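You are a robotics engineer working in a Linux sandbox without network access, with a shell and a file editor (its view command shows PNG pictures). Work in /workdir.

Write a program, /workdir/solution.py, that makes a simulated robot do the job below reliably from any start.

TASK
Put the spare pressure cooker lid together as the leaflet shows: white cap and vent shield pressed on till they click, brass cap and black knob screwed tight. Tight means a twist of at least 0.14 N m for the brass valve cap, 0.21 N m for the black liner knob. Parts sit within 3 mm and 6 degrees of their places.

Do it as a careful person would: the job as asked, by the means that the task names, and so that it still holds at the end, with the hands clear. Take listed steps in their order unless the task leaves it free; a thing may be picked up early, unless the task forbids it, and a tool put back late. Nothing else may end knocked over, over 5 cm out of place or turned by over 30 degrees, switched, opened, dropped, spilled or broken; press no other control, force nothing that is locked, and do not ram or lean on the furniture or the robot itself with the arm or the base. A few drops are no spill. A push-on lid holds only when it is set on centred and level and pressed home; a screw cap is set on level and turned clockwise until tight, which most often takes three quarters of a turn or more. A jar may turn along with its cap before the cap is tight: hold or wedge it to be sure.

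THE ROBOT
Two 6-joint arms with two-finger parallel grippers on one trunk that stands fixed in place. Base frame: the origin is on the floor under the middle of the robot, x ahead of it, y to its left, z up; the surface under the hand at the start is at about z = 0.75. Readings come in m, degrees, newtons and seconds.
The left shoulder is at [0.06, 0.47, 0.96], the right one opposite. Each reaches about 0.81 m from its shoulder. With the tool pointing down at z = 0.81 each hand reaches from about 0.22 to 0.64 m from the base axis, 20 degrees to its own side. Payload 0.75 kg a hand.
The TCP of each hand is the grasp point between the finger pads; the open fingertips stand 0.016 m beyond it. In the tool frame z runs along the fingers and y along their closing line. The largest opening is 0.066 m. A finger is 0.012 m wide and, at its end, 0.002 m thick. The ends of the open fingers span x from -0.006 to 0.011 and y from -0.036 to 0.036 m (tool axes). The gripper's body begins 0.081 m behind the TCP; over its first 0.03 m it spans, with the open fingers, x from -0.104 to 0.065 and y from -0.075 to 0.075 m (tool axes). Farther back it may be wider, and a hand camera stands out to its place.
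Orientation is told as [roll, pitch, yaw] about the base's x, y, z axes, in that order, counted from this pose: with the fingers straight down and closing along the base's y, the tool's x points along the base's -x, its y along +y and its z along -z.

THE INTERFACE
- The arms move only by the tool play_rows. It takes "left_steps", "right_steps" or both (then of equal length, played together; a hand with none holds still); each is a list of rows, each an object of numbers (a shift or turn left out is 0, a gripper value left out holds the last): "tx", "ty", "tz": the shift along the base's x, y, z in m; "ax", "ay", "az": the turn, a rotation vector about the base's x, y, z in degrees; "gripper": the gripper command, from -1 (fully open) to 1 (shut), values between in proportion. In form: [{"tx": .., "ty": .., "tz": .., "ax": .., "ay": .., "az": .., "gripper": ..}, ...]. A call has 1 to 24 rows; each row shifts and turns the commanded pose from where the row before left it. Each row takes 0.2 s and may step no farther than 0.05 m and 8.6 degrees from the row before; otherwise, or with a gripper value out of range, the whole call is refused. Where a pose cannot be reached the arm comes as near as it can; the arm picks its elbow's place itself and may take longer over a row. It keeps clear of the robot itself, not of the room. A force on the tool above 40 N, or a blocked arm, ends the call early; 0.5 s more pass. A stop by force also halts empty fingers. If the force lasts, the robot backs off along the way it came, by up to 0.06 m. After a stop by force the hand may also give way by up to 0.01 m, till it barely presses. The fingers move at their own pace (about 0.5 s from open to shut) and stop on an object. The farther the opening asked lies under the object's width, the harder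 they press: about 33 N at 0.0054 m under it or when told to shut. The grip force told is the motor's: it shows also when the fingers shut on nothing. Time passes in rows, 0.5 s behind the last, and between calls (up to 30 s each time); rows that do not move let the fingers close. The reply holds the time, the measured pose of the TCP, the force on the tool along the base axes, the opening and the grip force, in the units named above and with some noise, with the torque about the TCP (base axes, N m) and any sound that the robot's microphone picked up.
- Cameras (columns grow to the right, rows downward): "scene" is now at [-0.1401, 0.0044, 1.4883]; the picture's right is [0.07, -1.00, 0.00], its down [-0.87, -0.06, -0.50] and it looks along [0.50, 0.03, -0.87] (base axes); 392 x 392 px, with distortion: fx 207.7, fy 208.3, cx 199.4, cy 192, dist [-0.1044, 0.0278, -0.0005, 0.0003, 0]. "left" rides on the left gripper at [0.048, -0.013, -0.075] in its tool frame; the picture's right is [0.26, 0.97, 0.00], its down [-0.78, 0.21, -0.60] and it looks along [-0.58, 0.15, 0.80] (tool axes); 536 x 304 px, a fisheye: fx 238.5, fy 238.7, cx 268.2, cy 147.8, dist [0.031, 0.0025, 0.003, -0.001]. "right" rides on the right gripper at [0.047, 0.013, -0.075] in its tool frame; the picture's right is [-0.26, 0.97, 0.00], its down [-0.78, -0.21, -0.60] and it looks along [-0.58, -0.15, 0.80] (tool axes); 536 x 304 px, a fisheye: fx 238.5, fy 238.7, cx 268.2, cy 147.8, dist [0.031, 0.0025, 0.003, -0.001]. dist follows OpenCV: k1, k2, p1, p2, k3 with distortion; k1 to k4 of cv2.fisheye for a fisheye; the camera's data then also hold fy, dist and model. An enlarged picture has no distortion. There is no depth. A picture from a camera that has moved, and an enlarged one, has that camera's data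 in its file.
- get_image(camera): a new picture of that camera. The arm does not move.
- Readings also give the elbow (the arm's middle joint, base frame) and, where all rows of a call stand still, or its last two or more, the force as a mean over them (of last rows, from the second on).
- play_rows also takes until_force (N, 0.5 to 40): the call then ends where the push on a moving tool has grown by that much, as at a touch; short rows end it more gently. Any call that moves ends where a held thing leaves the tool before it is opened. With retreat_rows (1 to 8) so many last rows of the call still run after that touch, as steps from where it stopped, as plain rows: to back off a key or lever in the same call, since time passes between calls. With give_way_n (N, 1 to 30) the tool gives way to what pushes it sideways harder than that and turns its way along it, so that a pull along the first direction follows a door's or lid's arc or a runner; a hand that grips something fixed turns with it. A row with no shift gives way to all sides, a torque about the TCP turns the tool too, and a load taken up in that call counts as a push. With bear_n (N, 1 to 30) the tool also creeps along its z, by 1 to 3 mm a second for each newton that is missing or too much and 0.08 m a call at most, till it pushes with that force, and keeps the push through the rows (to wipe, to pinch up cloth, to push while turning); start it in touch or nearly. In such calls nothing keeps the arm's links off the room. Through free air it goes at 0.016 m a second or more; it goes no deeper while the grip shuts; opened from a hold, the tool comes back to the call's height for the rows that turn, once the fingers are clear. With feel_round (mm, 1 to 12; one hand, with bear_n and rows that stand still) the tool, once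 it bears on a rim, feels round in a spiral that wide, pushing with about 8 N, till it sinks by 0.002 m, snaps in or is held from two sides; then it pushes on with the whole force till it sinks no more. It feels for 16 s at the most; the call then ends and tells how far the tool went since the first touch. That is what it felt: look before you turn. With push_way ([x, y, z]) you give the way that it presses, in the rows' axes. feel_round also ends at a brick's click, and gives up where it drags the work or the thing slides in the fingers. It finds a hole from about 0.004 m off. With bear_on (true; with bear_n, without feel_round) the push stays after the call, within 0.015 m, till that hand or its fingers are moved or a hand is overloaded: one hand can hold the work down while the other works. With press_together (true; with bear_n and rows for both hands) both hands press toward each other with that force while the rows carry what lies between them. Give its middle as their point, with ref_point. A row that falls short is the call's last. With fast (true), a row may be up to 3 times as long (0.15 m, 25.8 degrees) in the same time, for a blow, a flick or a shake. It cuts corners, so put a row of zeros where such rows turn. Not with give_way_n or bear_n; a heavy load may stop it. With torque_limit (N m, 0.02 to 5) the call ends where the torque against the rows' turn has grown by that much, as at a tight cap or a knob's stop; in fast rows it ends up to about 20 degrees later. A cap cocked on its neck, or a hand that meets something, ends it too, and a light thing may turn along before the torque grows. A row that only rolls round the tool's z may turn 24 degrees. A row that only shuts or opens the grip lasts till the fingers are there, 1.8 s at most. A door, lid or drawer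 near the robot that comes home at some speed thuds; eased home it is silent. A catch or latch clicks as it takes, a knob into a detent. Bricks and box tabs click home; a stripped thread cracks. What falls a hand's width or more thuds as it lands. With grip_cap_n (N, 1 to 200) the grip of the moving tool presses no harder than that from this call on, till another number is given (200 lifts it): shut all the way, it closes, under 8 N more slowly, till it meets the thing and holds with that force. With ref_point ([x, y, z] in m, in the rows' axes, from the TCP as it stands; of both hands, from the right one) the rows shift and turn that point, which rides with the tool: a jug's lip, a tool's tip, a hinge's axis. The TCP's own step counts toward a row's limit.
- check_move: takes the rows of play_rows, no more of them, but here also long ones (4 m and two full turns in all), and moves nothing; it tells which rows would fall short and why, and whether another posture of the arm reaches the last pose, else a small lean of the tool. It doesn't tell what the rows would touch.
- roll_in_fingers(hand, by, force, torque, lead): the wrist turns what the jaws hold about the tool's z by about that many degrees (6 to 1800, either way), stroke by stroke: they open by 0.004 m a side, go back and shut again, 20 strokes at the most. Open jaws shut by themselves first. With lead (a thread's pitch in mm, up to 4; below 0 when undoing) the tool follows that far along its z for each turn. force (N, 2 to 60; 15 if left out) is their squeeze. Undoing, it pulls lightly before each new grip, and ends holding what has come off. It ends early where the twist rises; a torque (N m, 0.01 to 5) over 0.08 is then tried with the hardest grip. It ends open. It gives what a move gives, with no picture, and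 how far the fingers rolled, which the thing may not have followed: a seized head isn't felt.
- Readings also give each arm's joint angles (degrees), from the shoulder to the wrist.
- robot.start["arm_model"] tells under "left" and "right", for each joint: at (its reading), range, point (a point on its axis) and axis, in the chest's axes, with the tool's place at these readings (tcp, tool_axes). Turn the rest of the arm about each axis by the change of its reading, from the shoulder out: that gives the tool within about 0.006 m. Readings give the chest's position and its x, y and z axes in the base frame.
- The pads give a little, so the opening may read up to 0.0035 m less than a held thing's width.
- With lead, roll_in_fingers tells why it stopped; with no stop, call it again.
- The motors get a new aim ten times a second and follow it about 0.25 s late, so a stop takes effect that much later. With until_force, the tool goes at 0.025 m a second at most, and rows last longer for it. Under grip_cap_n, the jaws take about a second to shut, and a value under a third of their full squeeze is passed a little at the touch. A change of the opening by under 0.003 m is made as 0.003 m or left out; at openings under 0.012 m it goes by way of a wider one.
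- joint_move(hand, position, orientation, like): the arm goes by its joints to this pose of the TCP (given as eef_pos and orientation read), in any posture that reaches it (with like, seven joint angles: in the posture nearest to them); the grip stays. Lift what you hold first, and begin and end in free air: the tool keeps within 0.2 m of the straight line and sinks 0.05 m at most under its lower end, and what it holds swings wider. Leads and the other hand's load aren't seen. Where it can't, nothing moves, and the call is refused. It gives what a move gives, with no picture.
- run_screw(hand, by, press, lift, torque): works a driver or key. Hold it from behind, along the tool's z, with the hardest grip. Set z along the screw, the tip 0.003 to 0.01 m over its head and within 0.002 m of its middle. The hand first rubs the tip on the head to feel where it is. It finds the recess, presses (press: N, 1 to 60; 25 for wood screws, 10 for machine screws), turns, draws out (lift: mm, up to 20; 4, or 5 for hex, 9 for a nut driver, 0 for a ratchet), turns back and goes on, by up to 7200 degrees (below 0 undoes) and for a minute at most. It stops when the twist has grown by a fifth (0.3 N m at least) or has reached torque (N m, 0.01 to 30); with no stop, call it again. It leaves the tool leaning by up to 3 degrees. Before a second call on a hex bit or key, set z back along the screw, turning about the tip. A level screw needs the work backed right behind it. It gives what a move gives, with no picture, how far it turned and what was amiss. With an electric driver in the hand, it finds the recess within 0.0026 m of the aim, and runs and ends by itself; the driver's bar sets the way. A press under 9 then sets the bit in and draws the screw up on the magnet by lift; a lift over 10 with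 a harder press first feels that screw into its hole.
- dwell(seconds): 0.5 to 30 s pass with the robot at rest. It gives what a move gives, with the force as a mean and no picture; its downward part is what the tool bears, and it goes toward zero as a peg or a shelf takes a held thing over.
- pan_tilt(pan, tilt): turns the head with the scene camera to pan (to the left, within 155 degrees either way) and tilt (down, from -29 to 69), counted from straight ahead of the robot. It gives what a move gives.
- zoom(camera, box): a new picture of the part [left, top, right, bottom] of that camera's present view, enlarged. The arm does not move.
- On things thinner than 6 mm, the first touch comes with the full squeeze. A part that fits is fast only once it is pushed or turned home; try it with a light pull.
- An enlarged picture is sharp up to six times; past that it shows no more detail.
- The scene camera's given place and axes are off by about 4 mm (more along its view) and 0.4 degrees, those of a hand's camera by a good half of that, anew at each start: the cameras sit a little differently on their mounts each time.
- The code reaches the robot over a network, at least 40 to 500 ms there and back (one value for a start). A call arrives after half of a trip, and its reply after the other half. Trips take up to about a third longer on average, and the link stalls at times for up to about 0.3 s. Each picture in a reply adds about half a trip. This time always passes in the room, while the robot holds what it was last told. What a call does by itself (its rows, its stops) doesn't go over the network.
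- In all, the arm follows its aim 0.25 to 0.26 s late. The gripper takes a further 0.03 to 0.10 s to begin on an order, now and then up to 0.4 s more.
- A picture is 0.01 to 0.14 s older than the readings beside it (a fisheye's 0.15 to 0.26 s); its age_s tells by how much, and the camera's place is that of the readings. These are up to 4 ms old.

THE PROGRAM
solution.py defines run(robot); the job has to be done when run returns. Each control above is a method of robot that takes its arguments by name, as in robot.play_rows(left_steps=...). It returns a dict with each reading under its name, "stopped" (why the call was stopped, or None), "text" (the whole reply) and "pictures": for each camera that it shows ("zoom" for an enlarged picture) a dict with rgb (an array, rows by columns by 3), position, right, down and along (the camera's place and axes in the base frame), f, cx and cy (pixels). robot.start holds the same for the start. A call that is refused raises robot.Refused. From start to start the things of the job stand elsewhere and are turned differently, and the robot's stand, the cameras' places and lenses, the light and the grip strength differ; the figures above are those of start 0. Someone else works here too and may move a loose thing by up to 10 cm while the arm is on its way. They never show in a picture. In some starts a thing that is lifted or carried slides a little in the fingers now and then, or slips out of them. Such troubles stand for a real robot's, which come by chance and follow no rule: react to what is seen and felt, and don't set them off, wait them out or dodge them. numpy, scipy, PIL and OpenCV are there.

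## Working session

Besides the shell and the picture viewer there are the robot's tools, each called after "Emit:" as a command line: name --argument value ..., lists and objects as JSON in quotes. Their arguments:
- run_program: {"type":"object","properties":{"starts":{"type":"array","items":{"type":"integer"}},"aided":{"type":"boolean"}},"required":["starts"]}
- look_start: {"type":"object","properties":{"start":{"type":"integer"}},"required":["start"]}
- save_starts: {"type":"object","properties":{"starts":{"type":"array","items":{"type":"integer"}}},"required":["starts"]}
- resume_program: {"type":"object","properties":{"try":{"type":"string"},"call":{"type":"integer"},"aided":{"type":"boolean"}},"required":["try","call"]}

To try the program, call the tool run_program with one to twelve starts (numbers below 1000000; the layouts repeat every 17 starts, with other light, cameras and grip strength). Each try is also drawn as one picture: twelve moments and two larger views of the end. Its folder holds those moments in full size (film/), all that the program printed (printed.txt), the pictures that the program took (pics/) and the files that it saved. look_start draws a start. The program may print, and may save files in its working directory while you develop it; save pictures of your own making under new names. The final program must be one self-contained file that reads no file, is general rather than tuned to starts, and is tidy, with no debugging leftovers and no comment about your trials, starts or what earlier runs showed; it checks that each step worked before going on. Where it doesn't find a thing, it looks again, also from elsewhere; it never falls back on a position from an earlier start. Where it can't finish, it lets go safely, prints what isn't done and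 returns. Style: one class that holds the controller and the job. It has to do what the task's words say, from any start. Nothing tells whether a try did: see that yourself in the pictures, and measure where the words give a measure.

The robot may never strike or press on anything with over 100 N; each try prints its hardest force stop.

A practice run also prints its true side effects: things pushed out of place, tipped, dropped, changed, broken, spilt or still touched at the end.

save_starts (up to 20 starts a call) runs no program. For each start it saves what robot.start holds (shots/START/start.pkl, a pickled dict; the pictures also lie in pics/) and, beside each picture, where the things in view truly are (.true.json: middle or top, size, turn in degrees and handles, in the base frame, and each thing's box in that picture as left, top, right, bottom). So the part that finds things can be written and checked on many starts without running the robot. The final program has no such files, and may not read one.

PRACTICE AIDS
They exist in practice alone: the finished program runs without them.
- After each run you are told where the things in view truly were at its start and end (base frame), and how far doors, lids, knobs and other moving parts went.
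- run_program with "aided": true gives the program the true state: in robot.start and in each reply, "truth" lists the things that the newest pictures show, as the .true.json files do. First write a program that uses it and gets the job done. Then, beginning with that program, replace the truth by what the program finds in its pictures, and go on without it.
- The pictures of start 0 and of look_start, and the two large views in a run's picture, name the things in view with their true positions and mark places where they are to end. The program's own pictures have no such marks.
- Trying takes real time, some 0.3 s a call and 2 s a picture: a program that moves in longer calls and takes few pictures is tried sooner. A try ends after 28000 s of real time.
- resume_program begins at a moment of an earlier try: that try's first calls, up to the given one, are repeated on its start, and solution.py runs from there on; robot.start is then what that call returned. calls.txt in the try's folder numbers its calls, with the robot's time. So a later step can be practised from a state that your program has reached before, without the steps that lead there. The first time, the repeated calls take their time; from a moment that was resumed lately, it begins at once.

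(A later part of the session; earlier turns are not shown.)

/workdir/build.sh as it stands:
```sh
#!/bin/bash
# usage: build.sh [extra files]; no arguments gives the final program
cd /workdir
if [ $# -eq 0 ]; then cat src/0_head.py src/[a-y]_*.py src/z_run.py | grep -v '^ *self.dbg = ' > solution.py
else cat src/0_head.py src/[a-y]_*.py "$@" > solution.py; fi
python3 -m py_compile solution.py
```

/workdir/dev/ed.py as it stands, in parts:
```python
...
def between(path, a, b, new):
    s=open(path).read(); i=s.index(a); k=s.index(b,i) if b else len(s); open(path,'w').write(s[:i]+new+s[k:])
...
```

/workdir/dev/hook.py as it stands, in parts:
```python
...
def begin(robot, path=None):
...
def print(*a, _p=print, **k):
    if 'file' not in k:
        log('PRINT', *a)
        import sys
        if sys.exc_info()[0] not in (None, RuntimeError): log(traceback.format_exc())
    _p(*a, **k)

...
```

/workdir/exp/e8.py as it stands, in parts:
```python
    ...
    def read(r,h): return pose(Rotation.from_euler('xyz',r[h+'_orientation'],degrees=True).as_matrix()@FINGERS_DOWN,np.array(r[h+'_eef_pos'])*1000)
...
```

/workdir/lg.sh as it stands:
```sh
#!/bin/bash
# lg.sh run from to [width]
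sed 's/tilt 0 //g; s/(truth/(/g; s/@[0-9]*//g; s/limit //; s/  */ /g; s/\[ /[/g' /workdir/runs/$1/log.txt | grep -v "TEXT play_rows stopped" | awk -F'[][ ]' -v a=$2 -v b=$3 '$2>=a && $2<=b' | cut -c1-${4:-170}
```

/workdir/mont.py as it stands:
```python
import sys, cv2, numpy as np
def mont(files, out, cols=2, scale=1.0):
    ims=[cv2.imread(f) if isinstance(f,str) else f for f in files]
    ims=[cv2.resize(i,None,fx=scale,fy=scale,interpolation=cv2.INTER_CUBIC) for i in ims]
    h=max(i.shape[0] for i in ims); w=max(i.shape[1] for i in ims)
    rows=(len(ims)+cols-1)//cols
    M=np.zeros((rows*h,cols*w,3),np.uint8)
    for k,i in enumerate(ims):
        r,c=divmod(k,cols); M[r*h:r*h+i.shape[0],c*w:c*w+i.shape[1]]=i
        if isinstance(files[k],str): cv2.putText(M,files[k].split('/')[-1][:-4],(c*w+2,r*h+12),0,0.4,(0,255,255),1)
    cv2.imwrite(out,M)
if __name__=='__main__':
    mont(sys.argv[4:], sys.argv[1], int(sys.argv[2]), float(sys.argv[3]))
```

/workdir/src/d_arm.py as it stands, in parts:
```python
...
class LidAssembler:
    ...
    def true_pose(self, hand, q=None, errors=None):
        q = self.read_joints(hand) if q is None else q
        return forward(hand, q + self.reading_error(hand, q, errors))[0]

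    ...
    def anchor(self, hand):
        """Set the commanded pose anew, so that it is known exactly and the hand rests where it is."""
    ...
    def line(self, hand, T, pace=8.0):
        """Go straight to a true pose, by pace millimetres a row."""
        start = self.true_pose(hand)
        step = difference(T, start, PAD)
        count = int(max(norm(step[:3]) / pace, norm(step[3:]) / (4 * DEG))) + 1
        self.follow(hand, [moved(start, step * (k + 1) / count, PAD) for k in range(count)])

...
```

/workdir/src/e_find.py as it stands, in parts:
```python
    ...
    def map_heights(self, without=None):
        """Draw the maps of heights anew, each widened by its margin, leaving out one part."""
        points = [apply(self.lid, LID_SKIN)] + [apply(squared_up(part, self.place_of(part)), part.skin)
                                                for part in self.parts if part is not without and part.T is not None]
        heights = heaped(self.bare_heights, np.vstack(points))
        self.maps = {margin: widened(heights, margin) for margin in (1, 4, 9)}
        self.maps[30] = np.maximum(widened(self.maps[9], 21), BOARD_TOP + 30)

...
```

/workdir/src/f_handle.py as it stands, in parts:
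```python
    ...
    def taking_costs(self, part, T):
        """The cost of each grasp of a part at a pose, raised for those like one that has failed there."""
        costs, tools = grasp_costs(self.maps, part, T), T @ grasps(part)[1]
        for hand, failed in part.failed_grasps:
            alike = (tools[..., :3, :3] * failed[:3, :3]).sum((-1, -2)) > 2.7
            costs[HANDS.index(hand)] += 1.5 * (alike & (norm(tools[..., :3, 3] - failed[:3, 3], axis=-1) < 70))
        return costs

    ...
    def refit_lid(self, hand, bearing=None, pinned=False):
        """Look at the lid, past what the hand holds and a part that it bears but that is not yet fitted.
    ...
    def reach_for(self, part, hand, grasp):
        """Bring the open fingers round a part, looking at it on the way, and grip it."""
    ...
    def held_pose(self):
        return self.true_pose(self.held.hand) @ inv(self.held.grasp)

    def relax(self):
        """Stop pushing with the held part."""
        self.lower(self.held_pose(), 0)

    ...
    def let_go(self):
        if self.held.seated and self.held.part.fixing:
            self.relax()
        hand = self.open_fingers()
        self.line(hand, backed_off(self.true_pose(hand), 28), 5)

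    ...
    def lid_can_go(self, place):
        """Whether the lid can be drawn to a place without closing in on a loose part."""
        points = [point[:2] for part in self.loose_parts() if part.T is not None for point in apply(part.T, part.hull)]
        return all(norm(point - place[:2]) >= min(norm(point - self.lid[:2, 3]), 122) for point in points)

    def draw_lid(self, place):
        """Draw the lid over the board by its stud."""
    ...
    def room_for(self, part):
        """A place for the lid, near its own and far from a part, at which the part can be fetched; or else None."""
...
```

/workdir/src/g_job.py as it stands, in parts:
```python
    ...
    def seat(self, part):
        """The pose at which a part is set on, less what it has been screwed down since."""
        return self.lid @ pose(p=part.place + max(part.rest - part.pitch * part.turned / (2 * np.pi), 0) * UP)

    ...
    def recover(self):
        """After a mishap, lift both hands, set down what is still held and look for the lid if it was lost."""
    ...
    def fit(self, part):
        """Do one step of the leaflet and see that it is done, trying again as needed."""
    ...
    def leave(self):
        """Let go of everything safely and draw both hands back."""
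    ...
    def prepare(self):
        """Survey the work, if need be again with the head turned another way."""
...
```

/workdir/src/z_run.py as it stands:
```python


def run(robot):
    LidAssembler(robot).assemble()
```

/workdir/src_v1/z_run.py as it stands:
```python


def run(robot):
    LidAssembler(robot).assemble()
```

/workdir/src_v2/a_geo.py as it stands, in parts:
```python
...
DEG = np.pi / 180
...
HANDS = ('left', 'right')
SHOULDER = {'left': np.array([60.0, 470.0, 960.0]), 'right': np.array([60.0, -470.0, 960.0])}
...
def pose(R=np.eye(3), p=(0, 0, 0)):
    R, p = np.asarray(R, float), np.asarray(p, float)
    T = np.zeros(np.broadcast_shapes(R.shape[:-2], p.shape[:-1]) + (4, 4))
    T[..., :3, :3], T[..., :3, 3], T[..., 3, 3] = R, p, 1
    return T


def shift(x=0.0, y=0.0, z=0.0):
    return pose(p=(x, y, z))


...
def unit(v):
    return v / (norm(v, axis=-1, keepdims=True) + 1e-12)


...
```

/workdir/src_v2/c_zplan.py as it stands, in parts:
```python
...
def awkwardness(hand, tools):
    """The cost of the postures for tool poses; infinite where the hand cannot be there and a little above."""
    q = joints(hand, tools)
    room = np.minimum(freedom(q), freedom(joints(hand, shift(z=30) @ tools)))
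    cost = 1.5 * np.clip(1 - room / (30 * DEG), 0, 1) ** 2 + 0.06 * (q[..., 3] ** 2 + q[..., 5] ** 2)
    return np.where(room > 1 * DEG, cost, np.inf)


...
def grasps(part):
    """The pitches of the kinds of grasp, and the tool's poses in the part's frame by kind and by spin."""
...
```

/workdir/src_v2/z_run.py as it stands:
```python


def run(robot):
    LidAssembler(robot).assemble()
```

View /workdir/tmp/m.jpg

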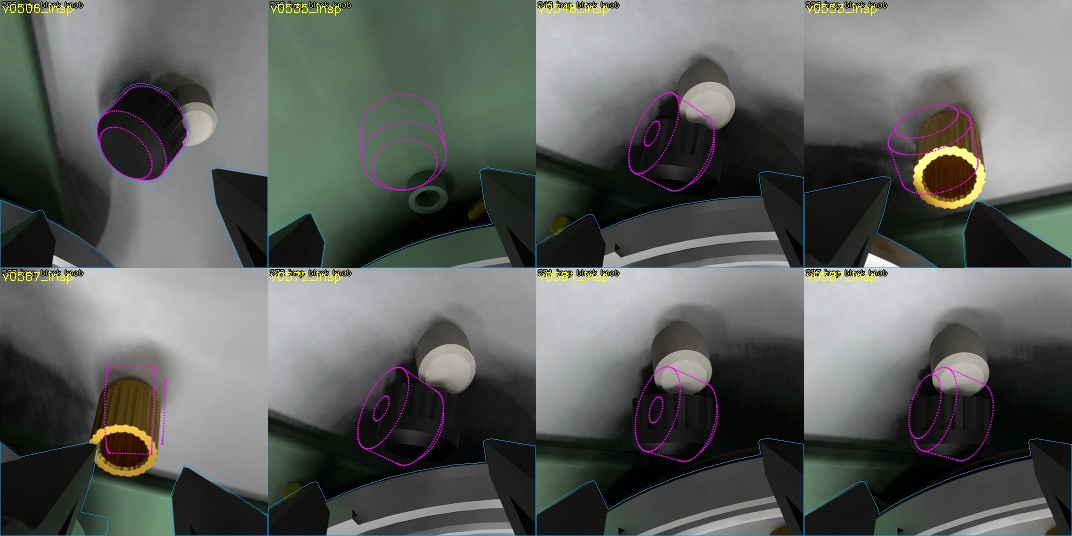

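```bash
cd /workdir && grep -n "SHOULDER" src/a_geo.py | head -3 && python3 - <<'EOF'
exec(open('dev/ed.py').read())
between(F, "    def draw_lid(self, place):", "    def room_for(self, part):", '''    def draw_lid(self, place):
        """Draw the lid over the board by its stud; an arm is soft to the side, so one that points that way does it."""
        stud, step = self.stud, (place - self.lid[:3, 3]) * (1, 1, 0)
        self.map_heights()
        stud.T = self.seat(stud)
        pitch, holds = grasps(stud)
        costs = self.taking_costs(stud, stud.T) + ((pitch[:, None] - 25 * DEG) / (30 * DEG)) ** 2
        for side, hand in enumerate(HANDS):
            sideways = np.cross(unit(place - SHOULDER[hand]), unit(step))[2]
            costs[side] += awkwardness(hand, pose(p=step) @ stud.T @ holds) + 5 * sideways ** 2
        if np.isinf(costs.min()):
            raise RuntimeError('no hand can draw the lid along')
        side, kind, spin = np.unravel_index(costs.argmin(), costs.shape)
        hand = HANDS[side]
        self.reach_for(stud, hand, holds[kind, spin])
        stud.failed_grasps.pop()
        self.held.seated, start = True, self.held_pose()
        self.line(hand, pose(p=step) @ self.true_pose(hand), 2)
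        self.relax()
        self.lid = shift(*(self.held_pose() - start)[:2, 3]) @ self.lid
        self.let_go()
        self.anchor(hand)
        self.refit_lid(hand)
        self.map_heights()

''')
EOF
grep -n "def between" -A8 dev/ed.py; grep -n "def draw_lid" -A30 src/f_handle.py | tail -8; grep -n "def lid_stud" -A10 src/c_world.py; cat exp/r1028.py; cat exp/full.py
```

```text
7:SHOULDER = {'left': np.array([60.0, 470.0, 960.0]), 'right': np.array([60.0, -470.0, 960.0])}
82:    elbow = SHOULDER[hand] + upper @ UPPER_ARM
86:    return T, axes, np.array([SHOULDER[hand], SHOULDER[hand], elbow, wrist, wrist, wrist])
3:def between(path, a, b, new):
4-    s=open(path).read(); i=s.index(a); k=s.index(b,i) if b else len(s); open(path,'w').write(s[:i]+new+s[k:])
5-A='src/a_geo.py'; B='src/b_vis.py'; C='src/c_world.py'; P='src/c_zplan.py'; D='src/d_arm.py'; E='src/e_find.py'; F='src/f_handle.py'; G='src/g_job.py'; H='dev/hook.py'
303-        self.map_heights()
304-
305-    def room_for(self, part):
306-        """A place for the lid, near its own and far from a part, at which the part can be fetched; or else None."""
307-        lid, places = self.lid, self.lid_home + 36 * turn(2, SPINS[::3])[:, :, 0]
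308-        places = [place for place in places if self.lid_can_go(place)]
309-        try:
310-            for place in sorted(places, key=lambda place: -norm(place - apply(part.T, part.middle))):
128:def lid_stud():
129-    """The end of the lid's stud, as a part by which the lid can be drawn along."""
130-    return new_part('stud', 'grey', [(0, 0, 0), (3.95, 0, WALL), (3.95, 8.3, BROW), (3.15, 9.1, RIM), (0, 9.1, 0)],
131-                    place=(0, 0, 28), entry=0, grip=(0, 0, 6.5), width=7.9)
132-
133-
134-def board_edges():
135-    """Points and tangents along the board's top, and along the foot of its near side."""
136-    share = np.linspace(0.03, 0.97, 50)[:, None]
137-    lines = list(zip(BOARD_CORNERS, np.roll(BOARD_CORNERS, -1, 0) - BOARD_CORNERS))
138-    lines.append((lines[1][0] + (TABLE - BOARD_TOP) * UP, lines[1][1]))
def run(robot):
    j = begin(robot, '/workdir/runs/048_start1028/state111.pkl')
    j.parts[0].fitted = True; j.parts[0].T = j.seat(j.parts[0])
    for part in j.parts[1:3]:
        j.fit(part)
    j.leave()
def run(robot):
    begin(robot).assemble()
```

```bash
cd /workdir && cat > exp/draws.py <<'EOF'
def run(robot):
    j = begin(robot)
    j.prepare()
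    random = np.random.default_rng(int(1e4 * robot.start['left_eef_pos'][0]))
    for part in j.parts:
        for a in random.uniform(0, 2 * np.pi, 8):
            place = j.lid_home + 34 * np.array([np.cos(a), np.sin(a), 0])
            if j.lid_can_go(place):
                try: j.draw_lid(place)
                except RuntimeError as e: print('draw', part.name, e); j.recover()
                break
        j.fit(part)
    j.leave()
EOF
./build.sh dev/hook.py exp/draws.py
```

```text
(no output)
```

Emit:
run_program --starts '[181,182,183,184]' --aided true

```text
start 181: the program ran to its end; ended at 1884 s after 1070 calls; force stops 0; side effects: none; picture: runs/051_start181/film.png
truly, at the start (base frame, m): red float middle [0.435, 0.394, 0.774], turned 43.0 degrees; safety valve plunger middle [0.343, 0.138, 0.763], turned -131.0 degrees; blue sealing ring middle [0.605, 0.458, 0.772], turned -78.0 degrees; aluminum liner plate middle [0.611, -0.216, 0.771], turned -146.0 degrees; white float cap middle [0.347, 0.066, 0.757], turned 144.0 degrees; brass valve cap middle [0.429, -0.116, 0.776], turned -54.0 degrees; vent shield middle [0.334, -0.193, 0.762], turned 156.0 degrees; black liner knob middle [0.38, -0.264, 0.767], turned -164.0 degrees; spare cooker lid middle [0.538, 0.08, 0.797], turned -90.0 degrees; green prep board middle [0.563, 0.08, 0.762], turned -90.0 degrees
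truly, at the end (base frame, m): red float middle [0.552, 0.045, 0.811], turned -64.0 degrees; safety valve plunger middle [0.476, 0.101, 0.811], turned 156.0 degrees; blue sealing ring middle [0.528, 0.093, 0.808], turned -156.0 degrees; aluminum liner plate middle [0.528, 0.094, 0.815], turned -96.0 degrees; white float cap middle [0.552, 0.045, 0.823], turned 91.0 degrees; brass valve cap middle [0.476, 0.101, 0.816], turned 12.0 degrees; vent shield middle [0.565, 0.134, 0.811], turned -154.0 degrees; black liner knob middle [0.528, 0.094, 0.834], turned -149.0 degrees; tray divider middle [0.373, 0.841, 0.788], turned -90.0 degrees; tray divider middle [0.338, 0.841, 0.788], turned -90.0 degrees
draw plunger the stud is no longer where it was

start 182: the program ran to its end; ended at 1732 s after 999 calls; force stops 0; side effects: none; picture: runs/051_start182/film.png
truly, at the start (base frame, m): red float middle [0.438, 0.228, 0.774], turned -118.0 degrees; safety valve plunger middle [0.36, -0.093, 0.763], turned 53.0 degrees; blue sealing ring middle [0.581, 0.304, 0.772], turned -100.0 degrees; aluminum liner plate middle [0.569, -0.25, 0.771], turned -74.0 degrees; white float cap middle [0.36, 0.043, 0.757], turned -81.0 degrees; brass valve cap middle [0.35, -0.024, 0.764], turned 167.0 degrees; vent shield middle [0.352, -0.184, 0.762], turned 116.0 degrees; black liner knob middle [0.383, -0.367, 0.768], turned -44.0 degrees; spare cooker lid middle [0.538, -0.02, 0.797], turned -90.0 degrees; green prep board middle [0.563, -0.02, 0.762], turned -90.0 degrees
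truly, at the end (base frame, m): red float middle [0.532, -0.096, 0.811], turned 132.0 degrees; safety valve plunger middle [0.464, -0.031, 0.811], turned 110.0 degrees; blue sealing ring middle [0.514, -0.045, 0.808], turned -129.0 degrees; aluminum liner plate middle [0.514, -0.044, 0.815], turned -104.0 degrees; white float cap middle [0.532, -0.096, 0.823], turned -124.0 degrees; brass valve cap middle [0.464, -0.031, 0.816], turned -163.0 degrees; vent shield middle [0.556, -0.009, 0.811], turned 176.0 degrees; black liner knob middle [0.514, -0.044, 0.834], turned 149.0 degrees; tray divider middle [0.373, 0.74, 0.788], turned -90.0 degrees; tray divider middle [0.338, 0.74, 0.788], turned -90.0 degrees; linen tray middle [0.583, 0.741, 0.775], turned -90.0 degrees
draw vent shield the stud is no longer where it was

start 183: the program ran to its end; ended at 2355 s after 1119 calls; force stops 0; side effects: none; picture: runs/051_start183/film.png
truly, at the start (base frame, m): red float middle [0.402, 0.014, 0.774], turned -37.0 degrees; safety valve plunger middle [0.355, -0.053, 0.763], turned 103.0 degrees; blue sealing ring middle [0.618, 0.403, 0.772], turned 67.0 degrees; aluminum liner plate middle [0.592, -0.196, 0.771], turned -12.0 degrees; white float cap middle [0.363, 0.289, 0.757], turned 166.0 degrees; brass valve cap middle [0.411, -0.209, 0.776], turned 144.0 degrees; vent shield middle [0.435, -0.284, 0.774], turned -22.0 degrees; black liner knob middle [0.355, -0.104, 0.76], turned 43.0 degrees; spare cooker lid middle [0.538, 0.03, 0.797], turned -90.0 degrees; green prep board middle [0.563, 0.03, 0.762], turned -90.0 degrees
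truly, at the end (base frame, m): red float middle [0.558, 0.0, 0.811], turned -10.0 degrees; safety valve plunger middle [0.476, 0.045, 0.811], turned 80.0 degrees; blue sealing ring middle [0.528, 0.046, 0.808], turned 6.0 degrees; aluminum liner plate middle [0.528, 0.046, 0.815], turned -88.0 degrees; white float cap middle [0.558, 0.0, 0.823], turned 132.0 degrees; brass valve cap middle [0.475, 0.045, 0.816], turned 69.0 degrees; vent shield middle [0.559, 0.09, 0.811], turned 47.0 degrees; black liner knob middle [0.527, 0.046, 0.834], turned 82.0 degrees; tray divider middle [0.373, 0.791, 0.788], turned -90.0 degrees; tray divider middle [0.338, 0.791, 0.788], turned -90.0 degrees
plunger: the stud is no longer where it was
brass cap: the stud is no longer where it was
draw sealing ring the lid is not where it was

start 184: the program ran to its end; ended at 2149 s after 997 calls; force stops 0; side effects: none; picture: runs/051_start184/film.png
truly, at the start (base frame, m): red float middle [0.498, 0.072, 0.774], turned -84.0 degrees; safety valve plunger middle [0.369, -0.183, 0.763], turned 125.0 degrees; blue sealing ring middle [0.542, 0.258, 0.772], turned -107.0 degrees; aluminum liner plate middle [0.538, -0.342, 0.771], turned 171.0 degrees; white float cap middle [0.359, -0.14, 0.757], turned 75.0 degrees; brass valve cap middle [0.455, -0.528, 0.763], turned 9.0 degrees; vent shield middle [0.341, -0.236, 0.762], turned 59.0 degrees; black liner knob middle [0.36, -0.401, 0.76], turned -87.0 degrees; spare cooker lid middle [0.538, -0.07, 0.797], turned -90.0 degrees; green prep board middle [0.563, -0.07, 0.762], turned -90.0 degrees
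truly, at the end (base frame, m): red float middle [0.538, -0.152, 0.811], turned -55.0 degrees; safety valve plunger middle [0.476, -0.081, 0.811], turned -169.0 degrees; blue sealing ring middle [0.524, -0.099, 0.808], turned -178.0 degrees; aluminum liner plate middle [0.524, -0.098, 0.815], turned -109.0 degrees; white float cap middle [0.538, -0.152, 0.823], turned -144.0 degrees; brass valve cap middle [0.476, -0.081, 0.816], turned 65.0 degrees; vent shield middle [0.57, -0.068, 0.811], turned -69.0 degrees; black liner knob middle [0.525, -0.099, 0.834], turned 156.0 degrees; tray divider middle [0.373, 0.691, 0.788], turned -90.0 degrees; tray divider middle [0.338, 0.691, 0.788], turned -90.0 degrees; linen tray middle [0.583, 0.691, 0.775], turned -90.0 degrees
draw white cap the left arm was stopped: stopped in row 4 (left hand): the held thing left the tool; the commanded pose is now the measured one
draw vent shield the left arm was stopped: stopped in row 18 (left hand): the held thing left the tool; the commanded pose is now the measured one
vent shield: the lid is not where it was
```

```bash
cd /workdir; for s in 181 182 183 184; do echo == $s; grep "DRAW\|drag left\|PRINT\|FITTED\|STOPPED" runs/051_start$s/log.txt | sed 's/lean [0-9.]* az [-0-9]*//; s/truth//; s/tilt 0//; s/  */ /g; s/M \[.*\] (/(/' | cut -c1-150; done
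```

```text
== 181
[94 211s] DRAW [539.5 75.6 796. ] yaw -0.6 -> [533.3 109. 796. ]
[104 229s] drag left [ 9. 12.2 -0.1 0.3 -0. 1. ] F [10.4 -9.2 -4.7] ( [523. 101. 797.] yaw -94.0 @104)
[109 235s] DRAWN [533.3 109. 796. ] [524.3 96.5 796.7] yaw -4.8 ( [522. 101. 797.] yaw -94.0 @109)
[140 282s] FITTED red float real 198
[140 282s] DRAW [524.4 97.3 796.8] yaw -4.8 -> [572.3 84.8 796. ]
[153 303s] drag left [ 8.3 7.4 1.2 -0.3 -0.5 1.1] F [-17.4 10.6 1.8] ( [561. 82. 797.] yaw -95.0 @153)
[158 309s] DRAWN [572.3 84.8 796. ] [563.6 78.2 796.2] yaw -5.4 ( [561. 82. 797.] yaw -95.0 @158)
[206 375s] FITTED white cap real 292
[206 375s] DRAW [563.1 77.5 796.6] yaw -5.4 -> [547.8 42.6 796. ]
[215 393s] PRINT draw plunger the stud is no longer where it was
[269 475s] FITTED plunger real 376
[269 475s] DRAW [563.3 77.3 796.9] yaw -5.4 -> [505.7 79.1 796. ]
[281 496s] drag left [-10. -11.4 -0.3 -0.1 0.1 -0.8] F [15.1 -8.6 -0.2] ( [514. 95. 797.] yaw -93.0 @281)
[286 502s] DRAWN [505.7 79.1 796. ] [515.6 91.5 796.4] yaw -3.6 ( [512. 95. 797.] yaw -93.0 @286)
[286 502s] DRAW [515.6 91.5 796.4] yaw -3.6 -> [539.5 75.6 796. ]
[299 521s] drag left [ 3.7 0.8 0.7 -0.5 -0.3 0.7] F [-9.1 7.2 4.9] ( [532. 79. 797.] yaw -94.0 @299)
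[304 527s] DRAWN [539.5 75.6 796. ] [534.8 75. 796.3] yaw -4.7 ( [532. 79. 797.] yaw -94.0 @304)
[436 778s] STOPPED play_rows stopped in row 20 (left hand): the torque grew by the amount asked; the commanded pose is now the measured one
[466 816s] FITTED brass cap real 765
[466 816s] DRAW [530. 78.6 796.5] yaw -8.2 -> [566.5 54.9 796. ]
[476 833s] drag left [ 4.9 0.6 1.7 -0.5 -0.5 0.6] F [-8.2 6.9 5.5] ( [558. 59. 797.] yaw -98.0 @476)
[481 838s] DRAWN [566.5 54.9 796. ] [560.1 55. 796.1] yaw -8.8 ( [558. 59. 797.] yaw -98.0 @481)
[481 838s] DRAW [560.1 55. 796.1] yaw -8.8 -> [539.5 75.6 796. ]
[492 855s] drag left [ 0.5 1.8 -0.2 0.1 0.2 0.4] F [ 13.1 -10.7 -3.5] ( [537. 77. 797.] yaw -98.0 @492)
[497 861s] DRAWN [539.5 75.6 796. ] [539.5 72.7 796.2] yaw -8.9 ( [537. 77. 797.] yaw -98.0 @497)
[565 978s] FITTED vent shield real 916
[565 978s] DRAW [538.7 72.4 796.8] yaw -9.2 -> [572.3 66.6 796. ]
[576 998s] drag left [ 8.9 6. 0.9 -0.7 -0.6 1.2] F [-18.6 12.2 1.4] ( [561. 66. 797.] yaw -101.0 @576)
[581 1003s] DRAWN [572.3 66.6 796. ] [562.9 61.5 796.7] yaw -11.2 ( [561. 66. 797.] yaw -101.0 @581)
[634 1098s] FITTED sealing ring real 1027
[634 1098s] DRAW [562.1 61.4 796.4] yaw -11.0 -> [566.9 55.5 796. ]
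[645 1116s] drag left [ 1.1 -3.9 0.4 -0.6 -0.4 0.3] F [-13. 9.9 5.3] ( [565. 65. 797.] yaw -101.0 @645)
[650 1122s] DRAWN [566.9 55.5 796. ] [566.8 60.6 796.4] yaw -11.7 ( [565. 65. 797.] yaw -101.0 @650)
[650 1122s] DRAW [566.8 60.6 796.4] yaw -11.7 -> [539.5 75.6 796. ]
[660 1138s] drag left [-4.6 -1.7 -0.2 0.2 0.3 -0. ] F [ 17.2 -11.3 -5.5] ( [542. 81. 798.] yaw -100.0 @660)
[665 1143s] DRAWN [539.5 75.6 796. ] [543.9 76.6 796.4] yaw -11.1 ( [542. 81. 797.] yaw -100.0 @665)
[781 1325s] FITTED liner plate real 1244
[781 1325s] DRAW [545.7 76.7 795.6] yaw -11.2 -> [515.5 51.5 796. ]
[794 1354s] drag left [-6.9 3.8 -0.8 -0.4 -0.1 0.8] F [10.1 13. -8.6] ( [520. 52. 797.] yaw -108.0 @794)
[799 1360s] DRAWN [515.5 51.5 796. ] [520.3 47.4 797.6] yaw -18.1 ( [519. 52. 797.] yaw -108.0 @799)
[799 1360s] DRAW [520.3 47.4 797.6] yaw -18.1 -> [539.5 75.6 796. ]
[812 1381s] drag left [-1.2 4.4 1.7 0.5 -0.6 0.6] F [-7.2 -8.3 4.7] ( [538. 75. 797.] yaw -107.0 @812)
[817 1386s] DRAWN [539.5 75.6 796. ] [538.6 69.6 796.4] yaw -17.2 ( [538. 75. 797.] yaw -107.0 @817)
[1034 1832s] STOPPED play_rows stopped in row 18 (left hand): the torque grew by the amount asked; the commanded pose is now the measured one
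[1065 1872s] FITTED black knob real 1846
== 182
[86 194s] DRAW [536.8 -23.2 796. ] yaw -0.5 -> [520.3 6.5 796. ]
[96 211s] drag left [2.9 4.5 0.1 0.2 0.2 0.8] F [ 13.6 -14.5 -4.5] ( [519. 4. 797.] yaw -90.0 @96)
[101 217s] DRAWN [520.3 6.5 796. ] [518.7 1.2 796.2] yaw -0.4 ( [519. 4. 797.] yaw -90.0 @101)
[101 217s] DRAW [518.7 1.2 796.2] yaw -0.4 -> [536.8 -23.2 796. ]
[112 234s] drag left [ 0. -3.3 1.5 -0.5 -0.1 0.3] F [-11.4 12.8 3. ] ( [535. -15. 797.] yaw -90.0 @112)
[117 240s] DRAWN [536.8 -23.2 796. ] [535.5 -18.2 796.5] yaw -0.0 ( [535. -15. 797.] yaw -90.0 @117)
[192 360s] FITTED red float real 253
[192 360s] DRAW [534.4 -17.8 796.6] yaw -0.4 -> [504.9 -11.6 796. ]
[205 387s] drag left [-8.2 -7.5 0.3 -0.2 0.2 -0.5] F [ 9.1 -9.1 -6.3] ( [514. -1. 798.] yaw -89.0 @205)
[210 393s] DRAWN [504.9 -11.6 796. ] [514.2 -3.5 796.4] yaw 1.3 ( [514. -1. 797.] yaw -89.0 @210)
[210 393s] DRAW [514.2 -3.5 796.4] yaw 1.3 -> [536.8 -23.2 796. ]
[220 408s] drag left [ 3.2 -0.3 1.3 -0.3 -0.3 0.1] F [-11.3 13. 3. ] ( [532. -20. 797.] yaw -91.0 @220)
[225 414s] DRAWN [536.8 -23.2 796. ] [532.3 -22.1 796.2] yaw -0.7 ( [532. -20. 797.] yaw -91.0 @225)
[269 483s] FITTED white cap real 366
[269 483s] DRAW [531. -22.6 796.5] yaw -1.0 -> [562.8 -45.1 796. ]
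[284 514s] drag left [ 4.7 2.6 1.9 -0.5 -0.3 0.8] F [-12.7 13.9 2.3] ( [557. -43. 797.] yaw -91.0 @284)
[289 520s] DRAWN [562.8 -45.1 796. ] [557.5 -46. 796.2] yaw -1.2 ( [557. -43. 797.] yaw -91.0 @289)
[289 520s] DRAW [557.5 -46. 796.2] yaw -1.2 -> [536.8 -23.2 796. ]
[299 537s] drag left [0. 1.3 0.1 0.1 0.2 0.3] F [10.2 -9.3 -6.4] ( [537. -22. 797.] yaw -91.0 @299)
[304 542s] DRAWN [536.8 -23.2 796. ] [536.8 -25.8 796.7] yaw -1.0 ( [536. -22. 797.] yaw -91.0 @304)
[342 603s] FITTED plunger real 471
[342 603s] DRAW [535.7 -24.8 796.5] yaw -1.3 -> [569. -12.2 796. ]
[352 620s] drag left [ 6.8 -5.1 2.2 0.3 -0.7 -0.3] F [-12.8 -10.7 1.8] ( [560. -5. 797.] yaw -90.0 @352)
[357 625s] DRAWN [569. -12.2 796. ] [560. -8.2 796.7] yaw -0.2 ( [560. -5. 797.] yaw -90.0 @357)
[486 864s] STOPPED play_rows stopped in row 23 (right hand): the torque grew by the amount asked; the commanded pose is now the measured one
[516 902s] FITTED brass cap real 811
[516 902s] DRAW [538.5 -13.9 796.8] yaw 10.9 -> [543.8 10.1 796. ]
[520 909s] PRINT draw vent shield the stud is no longer where it was
[579 991s] FITTED vent shield real 893
[579 991s] DRAW [538.5 -15.1 796.9] yaw 10.5 -> [539.3 10.7 796. ]
[593 1014s] drag left [-9.4 12.9 0.9 0.4 -0.4 1.4] F [ -8.5 -11.6 4.1] ( [549. 0. 797.] yaw -78.0 @593)
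[598 1019s] DRAWN [539.3 10.7 796. ] [548. -2.5 796.8] yaw 11.5 ( [550. 0. 797.] yaw -78.0 @598)
[642 1086s] FITTED sealing ring real 976
[642 1086s] DRAW [549.3 -2.6 796.1] yaw 11.7 -> [510.4 -44.6 796. ]
[656 1116s] drag left [-2.2 -0.9 -0.5 -0. 0.2 0.4] F [ 9. 8.3 -5.1] ( [513. -41. 798.] yaw -86.0 @656)
[661 1122s] DRAWN [510.4 -44.6 796. ] [511.6 -42.8 797.4] yaw 4.2 ( [513. -41. 797.] yaw -86.0 @661)
[661 1122s] DRAW [511.6 -42.8 797.4] yaw 4.2 -> [536.8 -23.2 796. ]
[674 1142s] drag left [ 6.7 -2. 1.2 0.6 -0.7 -0.6] F [-17.8 -13.8 2.5] ( [531. -20. 797.] yaw -92.0 @674)
[679 1148s] DRAWN [536.8 -23.2 796. ] [530.1 -22.5 795.8] yaw -2.9 ( [531. -20. 797.] yaw -92.0 @679)
[732 1230s] FITTED liner plate real 1118
[732 1230s] DRAW [530.2 -22.9 796.4] yaw -2.5 -> [503.9 -31.7 796. ]
[742 1246s] drag left [-11. 8.3 -0.1 -0.3 0.4 1.5] F [12.5 7.5 -6.6] ( [516. -37. 798.] yaw -100.0 @742)
[747 1252s] DRAWN [503.9 -31.7 796. ] [515. -39.8 796.9] yaw -10.2 ( [516. -37. 797.] yaw -100.0 @747)
[957 1674s] STOPPED play_rows stopped in row 8 (right hand): the torque grew by the amount asked; the commanded pose is now the measured one
[994 1720s] FITTED black knob real 1679
== 183
[90 231s] DRAW [536.3 33.7 796. ] yaw 0.2 -> [563.6 13.4 796. ]
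[110 269s] drag left [ 3.5 0. 2.3 -0.6 -0.3 0.6] F [-11.7 10.5 1.2] ( [560. 12. 797.] yaw -91.0 @110)
[115 275s] DRAWN [563.6 13.4 796. ] [557.9 14.5 796. ] yaw -1.2 ( [560. 12. 797.] yaw -91.0 @115)
[115 275s] DRAW [557.9 14.5 796. ] yaw -1.2 -> [536.3 33.7 796. ]
[125 294s] drag left [-0.7 1.1 -0.2 0. 0.1 0.2] F [ 14. -11.2 -4. ] ( [539. 30. 797.] yaw -91.0 @125)
[130 301s] DRAWN [536.3 33.7 796. ] [537.7 32.7 796.1] yaw -0.4 ( [539. 30. 797.] yaw -91.0 @130)
[170 376s] FITTED red float real 253
[170 376s] DRAW [537.3 34.1 796.1] yaw -0.2 -> [503.5 42.5 796. ]
[183 407s] drag left [-8.4 -8.2 -0.6 -0.1 0.6 -0.8] F [13.2 -8.2 -4.1] ( [514. 46. 797.] yaw -88.0 @183)
[188 413s] DRAWN [503.5 42.5 796. ] [512.1 49.3 796.4] yaw 1.9 ( [514. 47. 797.] yaw -88.0 @188)
[188 413s] DRAW [512.1 49.3 796.4] yaw 1.9 -> [536.3 33.7 796. ]
[199 434s] drag left [ 6. 3.2 1.5 -0.5 -0.4 0.7] F [-7.1 5.7 2.5] ( [531. 29. 797.] yaw -84.0 @199)
[204 440s] DRAWN [536.3 33.7 796. ] [529.2 31.6 796.2] yaw 6.0 ( [531. 29. 797.] yaw -84.0 @204)
[266 573s] FITTED white cap real 419
[266 573s] DRAW [527.8 30. 796.3] yaw 5.7 -> [557.6 60.2 796. ]
[283 612s] drag left [-1.3 3. 2.5 0.2 -0.6 0.4] F [ -9.8 -10.7 3.2] ( [559. 54. 797.] yaw -76.0 @283)
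[288 618s] DRAWN [557.6 60.2 796. ] [557.5 58.5 795.8] yaw 13.9 ( [559. 54. 797.] yaw -76.0 @288)
[288 618s] DRAW [557.5 58.5 795.8] yaw 13.9 -> [536.3 33.7 796. ]
[292 625s] PRINT plunger: the stud is no longer where it was
[335 704s] FITTED plunger real 531
[335 704s] DRAW [557.6 56.4 796.3] yaw 13.8 -> [561.5 56.4 796. ]
[348 725s] drag left [ 3.5 0.4 0.1 -0.4 -0.4 0.6] F [-8.7 6.3 3.4] ( [560. 54. 797.] yaw -76.0 @348)
[353 732s] DRAWN [561.5 56.4 796. ] [557.8 56.6 795.9] yaw 13.8 ( [560. 54. 797.] yaw -76.0 @353)
[353 732s] DRAW [557.8 56.6 795.9] yaw 13.8 -> [536.3 33.7 796. ]
[362 753s] PRINT brass cap: the stud is no longer where it was
[485 1033s] STOPPED play_rows stopped in row 23 (left hand): the torque grew by the amount asked; the commanded pose is now the measured one
[519 1087s] FITTED brass cap real 933
[519 1087s] DRAW [547.1 57.6 796.8] yaw 5.2 -> [502.3 35. 796. ]
[537 1128s] drag left [-9.9 7.3 -0.7 -0.1 0.1 1.7] F [15.8 10.7 -6.3] ( [511. 25. 798.] yaw -88.0 @537)
[542 1135s] DRAWN [502.3 35. 796. ] [507.7 29. 795.9] yaw 3.3 ( [510. 25. 797.] yaw -88.0 @542)
[542 1135s] DRAW [507.7 29. 795.9] yaw 3.3 -> [536.3 33.7 796. ]
[558 1171s] drag left [12.6 10.1 1.6 -0.4 -0.5 1.3] F [-10.8 6.2 3.3] ( [525. 20. 797.] yaw -89.0 @558)
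[563 1178s] DRAWN [536.3 33.7 796. ] [523.6 22.3 796.5] yaw 0.8 ( [525. 20. 797.] yaw -89.0 @563)
[644 1334s] FITTED vent shield real 1134
[644 1334s] DRAW [522.2 21.7 796.3] yaw 1.0 -> [515. 7.2 796. ]
[665 1376s] drag left [-0.7 0.6 2.3 -0. -0.3 0.4] F [ 6.6 5.3 -4.4] ( [525. 20. 797.] yaw -90.0 @665)
[670 1383s] PRINT draw sealing ring the lid is not where it was
[725 1485s] FITTED sealing ring real 1247
[725 1485s] DRAW [526.1 22.5 797.3] yaw 1.0 -> [509.7 54.9 796. ]
[739 1512s] drag left [ 4.3 8. -0.6 0.5 0.2 0.7] F [ 14.5 -15. 0. ] ( [505. 44. 797.] yaw -93.0 @739)
[744 1519s] DRAWN [509.7 54.9 796. ] [501.1 47. 796.1] yaw -2.8 ( [504. 44. 797.] yaw -93.0 @744)
[744 1519s] DRAW [501.1 47. 796.1] yaw -2.8 -> [536.3 33.7 796. ]
[755 1541s] drag left [ 8.4 4.1 3.6 -0.8 -0.7 1.3] F [-18.2 14.9 0.9] ( [526. 29. 797.] yaw -94.0 @755)
[760 1547s] DRAWN [536.3 33.7 796. ] [524.9 32.1 796.2] yaw -3.6 ( [526. 29. 797.] yaw -94.0 @760)
[820 1664s] FITTED liner plate real 1407
[820 1664s] DRAW [524.9 33.8 795.6] yaw -3.7 -> [540.1 -0.1 796. ]
[841 1710s] drag left [ -9.9 -14.1 0.7 -1.2 -0.2 -0.8] F [-16.4 20.6 3.5] ( [549. 10. 797.] yaw -102.0 @841)
[846 1716s] DRAWN [540.1 -0.1 796. ] [548.4 13.3 796.1] yaw -11.7 ( [549. 10. 797.] yaw -102.0 @846)
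[1082 2293s] STOPPED play_rows stopped in row 14 (left hand): the torque grew by the amount asked; the commanded pose is now the measured one
[1114 2342s] FITTED black knob real 2140
== 184
[94 257s] DRAW [532.2 -67.5 796. ] yaw 0.0 -> [543.8 -99.5 796. ]
[107 291s] drag left [-4.3 -5.4 2.4 -0.3 -0. -0.4] F [-8.9 10.5 1.9] ( [552. -93. 797.] yaw -88.0 @107)
[112 298s] DRAWN [543.8 -99.5 796. ] [546.5 -91.3 796.1] yaw 2.2 ( [552. -94. 797.] yaw -88.0 @112)
[156 380s] FITTED red float real 253
[156 380s] DRAW [546.4 -89.9 798.7] yaw 2.7 -> [498.4 -63.9 796. ]
[170 411s] STOPPED play_rows stopped in row 4 (left hand): the held thing left the tool; the commanded pose is now the measured one
[171 412s] PRINT draw white cap the left arm was stopped: stopped in row 4 (left hand): the held thing left the tool; the commanded pose is now the me
[245 570s] FITTED white cap real 398
[245 570s] DRAW [549.6 -91.4 799.2] yaw 2.1 -> [565.6 -60.9 796. ]
[256 594s] drag left [-2.6 6.7 2.1 0.6 -0.5 0.2] F [-16.4 -14. 1.4] ( [571. -73. 797.] yaw -93.0 @256)
[261 601s] DRAWN [565.6 -60.9 796. ] [565.3 -69.8 798. ] yaw -3.0 ( [571. -73. 797.] yaw -93.0 @261)
[261 601s] DRAW [565.3 -69.8 798. ] yaw -3.0 -> [532.2 -67.5 796. ]
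[271 621s] drag left [-9. 10.3 -0.1 0.1 0.1 1.4] F [ 9.8 4.5 -5.3] ( [547. -81. 798.] yaw -94.0 @271)
[276 628s] DRAWN [532.2 -67.5 796. ] [540.8 -77.5 797.8] yaw -3.4 ( [547. -81. 797.] yaw -94.0 @276)
[309 685s] FITTED plunger real 499
[309 685s] DRAW [541.3 -78.1 797.2] yaw -3.6 -> [565.1 -76. 796. ]
[319 704s] drag left [ 9.5 -8.2 1.8 -0. -0.7 -0.7] F [-11.1 -5.3 2.9] ( [559. -72. 797.] yaw -95.0 @319)
[324 710s] DRAWN [565.1 -76. 796. ] [553.5 -68.8 797.9] yaw -5.4 ( [559. -72. 797.] yaw -95.0 @324)
[448 996s] STOPPED play_rows stopped in row 16 (right hand): the torque grew by the amount asked; the commanded pose is now the measured one
[478 1043s] FITTED brass cap real 886
[478 1043s] DRAW [541.3 -70. 797.3] yaw 1.0 -> [532.2 -33.5 796. ]
[491 1075s] STOPPED play_rows stopped in row 18 (left hand): the held thing left the tool; the commanded pose is now the measured one
[492 1076s] PRINT draw vent shield the left arm was stopped: stopped in row 18 (left hand): the held thing left the tool; the commanded pose is now th
[518 1134s] PRINT vent shield: the lid is not where it was
[596 1282s] FITTED vent shield real 1074
[596 1282s] DRAW [530.5 -46.6 798.1] yaw 7.1 -> [500.7 -80.3 796. ]
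[609 1308s] drag left [-1.9 1.3 -0.1 -0.1 0.3 0.4] F [14.7 10.6 -4.7] ( [508. -84. 798.] yaw -98.0 @609)
[614 1315s] DRAWN [500.7 -80.3 796. ] [502.3 -81.8 797.6] yaw -8.2 ( [508. -85. 797.] yaw -98.0 @614)
[614 1315s] DRAW [502.3 -81.8 797.6] yaw -8.2 -> [532.2 -67.5 796. ]
[625 1339s] drag left [ 5.5 -3.1 2.9 0.4 -0.5 -0.9] F [-15.6 -12.7 3.3] ( [527. -70. 797.] yaw -100.0 @625)
[630 1346s] DRAWN [532.2 -67.5 796. ] [521.7 -67.4 797.3] yaw -9.7 ( [527. -70. 797.] yaw -100.0 @630)
[675 1433s] FITTED sealing ring real 1206
[675 1433s] DRAW [521.3 -67.9 796.8] yaw -9.6 -> [ 523.1 -100.2 796. ]
[690 1468s] drag left [ 8.8 -14.1 -0.5 -0.5 -0. -0.9] F [10. 12.5 -6.8] ( [520. -88. 797.] yaw -103.0 @690)
[695 1474s] DRAWN [ 523.1 -100.2 796. ] [514.2 -84.6 797.3] yaw -13.0 ( [520. -88. 797.] yaw -103.0 @695)
[744 1567s] FITTED liner plate real 1313
[744 1567s] DRAW [514.5 -84.6 797.1] yaw -13.1 -> [517.5 -98.1 796. ]
[757 1597s] drag left [-4. -5.5 2. -0.7 -0.1 -0.4] F [-0.2 2.5 5.4] ( [525. -93. 797.] yaw -104.0 @757)
[762 1604s] DRAWN [517.5 -98.1 796. ] [519.2 -90.2 796. ] yaw -13.8 ( [525. -93. 797.] yaw -104.0 @762)
[953 2075s] STOPPED play_rows stopped in row 15 (right hand): the torque grew by the amount asked; the commanded pose is now the measured one
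[992 2136s] FITTED black knob real 1941
```

```bash
cd /workdir && ./lg.sh 051_start183 644 672 200; ./lg.sh 051_start184 156 172 200; ./lg.sh 051_start184 478 520 200 | grep -v settle; python3 mont.py tmp/m.jpg 4 0.5 runs/051_start181/v021[0-5]_loose.jpg runs/051_start182/v0520_loose.jpg runs/051_start183/v0292_loose.jpg runs/051_start183/v03[56]?_loose.jpg runs/051_start183/v06[456]?_loose.jpg runs/051_start183/v0670_lid.jpg
```

```text
[644 1334s] lidfit 0.61 [0.08 -0.3 0.26 -0.03 -0.15 0.39]
[644 1334s] SITS vent shield 0.4 score 0.71 col 1.00 [0.4 -0. 0.4 0.4 0.1 0. ] ( [556. 64. 811.] yaw 47.0 ) ( [525. 20. 797.] yaw -89.0 )
[644 1334s] FITTED vent shield real 1134
[644 1334s] DRAW [522.2 21.7 796.3] lean 0.8 az 70 yaw 1.0 -> [515. 7.2 796. ]
[645 1336s] fingers 23.9 -> 23.7 F 0.1
[651 1351s] loose 0.60 [-0.08 1.32 -0.4 -0.06 0.14 -0.03]
[653 1354s] loose 0.59 [0.47 0.19 -0.19 0.1 0.25 -0.07]
[654 1357s] settle 1x 1.2 [-0.2 1.1 0.8 0.2 0.3 0.3] 
[663 1372s] settle 8x 0.7 [-0.7 0.1 0.5 -0.1 -0.2 -0.1] 
[664 1373s] fingers 0.0 -> 0.0 F 18.9
[665 1376s] drag left [-0.7 0.6 2.3 -0. -0.3 0.4] F [6.6 5.3 -4.4] M [0.14 -0.08 -0.12] ( [525. 20. 797.] yaw -90.0 )
[666 1378s] lower to 0.0 push 0 -> 0.6 [1.5 -0.6 0.6 0.1 -0.1 -0.4] F [10.2 8.2 -3.2] M [0.05 0.02 -0.01]
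[667 1379s] fingers 23.9 -> 23.9 F 0.0
[667 1379s] released
[670 1383s] lidfit 0.30 [-8.6 3.97 0.36 0.58 0.5 20.19]
[670 1383s] PRINT draw sealing ring the lid is not where it was
[670 1383s] RECOVER
[156 380s] lidfit 0.53 [-0.51 -0.16 -0.1 0.05 -0.01 -0.05]
[156 380s] SITS red float -0.3 score 0.46 col 1.00 [0.3 -0. -0.3 -0.5 0.1 0. ] ( [584. -139. 811.] yaw -35.0 ) ( [552. -94. 797.] yaw -88.0 )
[156 380s] FITTED red float real 253
[156 380s] DRAW [546.4 -89.9 798.7] lean 0.5 az -53 yaw 2.7 -> [498.4 -63.9 796. ]
[157 382s] fingers 23.9 -> 24.2 F 0.1
[162 397s] loose 0.39 [-0.65 1.02 -1.92 -0.12 0.25 0.03]
[164 400s] loose 0.38 [1.26 -0.5 -0.59 0.02 -0.2 -0.02]
[165 402s] settle 1x 0.6 [-0.4 -0.4 -0.2 -0. 0.2 0.1] 
[168 408s] settle 2x 0.7 [0.1 0.7 -0.4 0.1 -0.1 0.1] 
[169 409s] fingers 0.0 -> 7.0 F 29.0
[170 411s] STOPPED play_rows stopped in row 4 (left hand): the held thing left the tool; the commanded pose is now the measured one
[171 412s] PRINT draw white cap the left arm was stopped: stopped in row 4 (left hand): the held thing left the tool; the commanded pose is now the measured one
[171 412s] RECOVER
[478 1043s] lidfit 0.56 [0.22 0.32 -0.23 0.33 -0.02 -0.12]
[478 1043s] SITS brass cap -0.7 score 0.73 col 1.00 [-0.4 0.6 -0.7 0.1 -0.1 -0.1] ( [495. -75. 816.] yaw 85.0 ) ( [547. -74. 797.] yaw -89.0 )
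[478 1043s] FITTED brass cap real 886
[478 1043s] DRAW [541.3 -70. 797.3] lean 0.1 az -66 yaw 1.0 -> [532.2 -33.5 796. ]
[479 1045s] fingers 23.9 -> 23.9 F 0.1
[485 1061s] loose 0.53 [-0.08 -0.77 -1.24 0.01 0.07 0. ]
[487 1064s] loose 0.47 [0.45 -1.22 -0.89 0.18 0.33 0. ]
[490 1070s] fingers 0.0 -> 7.0 F 28.5
[491 1075s] STOPPED play_rows stopped in row 18 (left hand): the held thing left the tool; the commanded pose is now the measured one
[492 1076s] PRINT draw vent shield the left arm was stopped: stopped in row 18 (left hand): the held thing left the tool; the commanded pose is now the measured one
[492 1076s] RECOVER
[494 1078s] fingers 23.9 -> 23.9 F 0.0
[494 1078s] released
[501 1099s] board [559.6 -67.2 762. ] lean 0.0 az -173 yaw 0.0
[501 1099s] inspect vent shield True [334.8 -233.7 763.8] lean 0.3 ( [341. -236. 762.] yaw 59.0 )
[501 1099s] PLAN vent shield right last pitch 30 q pick [56. 30. 113. -36. 54. 134.] put [44. 59. 44. -13. 50. 27.] [572.5 -25.4 801.4] lean 0.1 az -66 yaw 76.0
[502 1101s] fingers 42.0 -> 43.4 F 0.2
[506 1112s] loose 0.66 [2.13 -2.25 0.17 0.16 -0.56 0. ]
[508 1116s] loose 0.59 [-0.46 -0.15 -0.24 0.03 0.06 0. ]
[511 1121s] fingers 0.0 -> 24.7 F 29.4
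[513 1124s] held 0.69 [0.02 -0.03 -0.15 0.22 -0.21 -0.13]
[517 1134s] held 0.69 [0.07 -0.06 0.24 -0.02 0.16 0.01]
[518 1134s] lidfit 0.32 [-16.04 18.63 1.35 -0.24 0.44 13.58]
[518 1134s] PRINT vent shield: the lid is not where it was
[518 1134s] RECOVER
```

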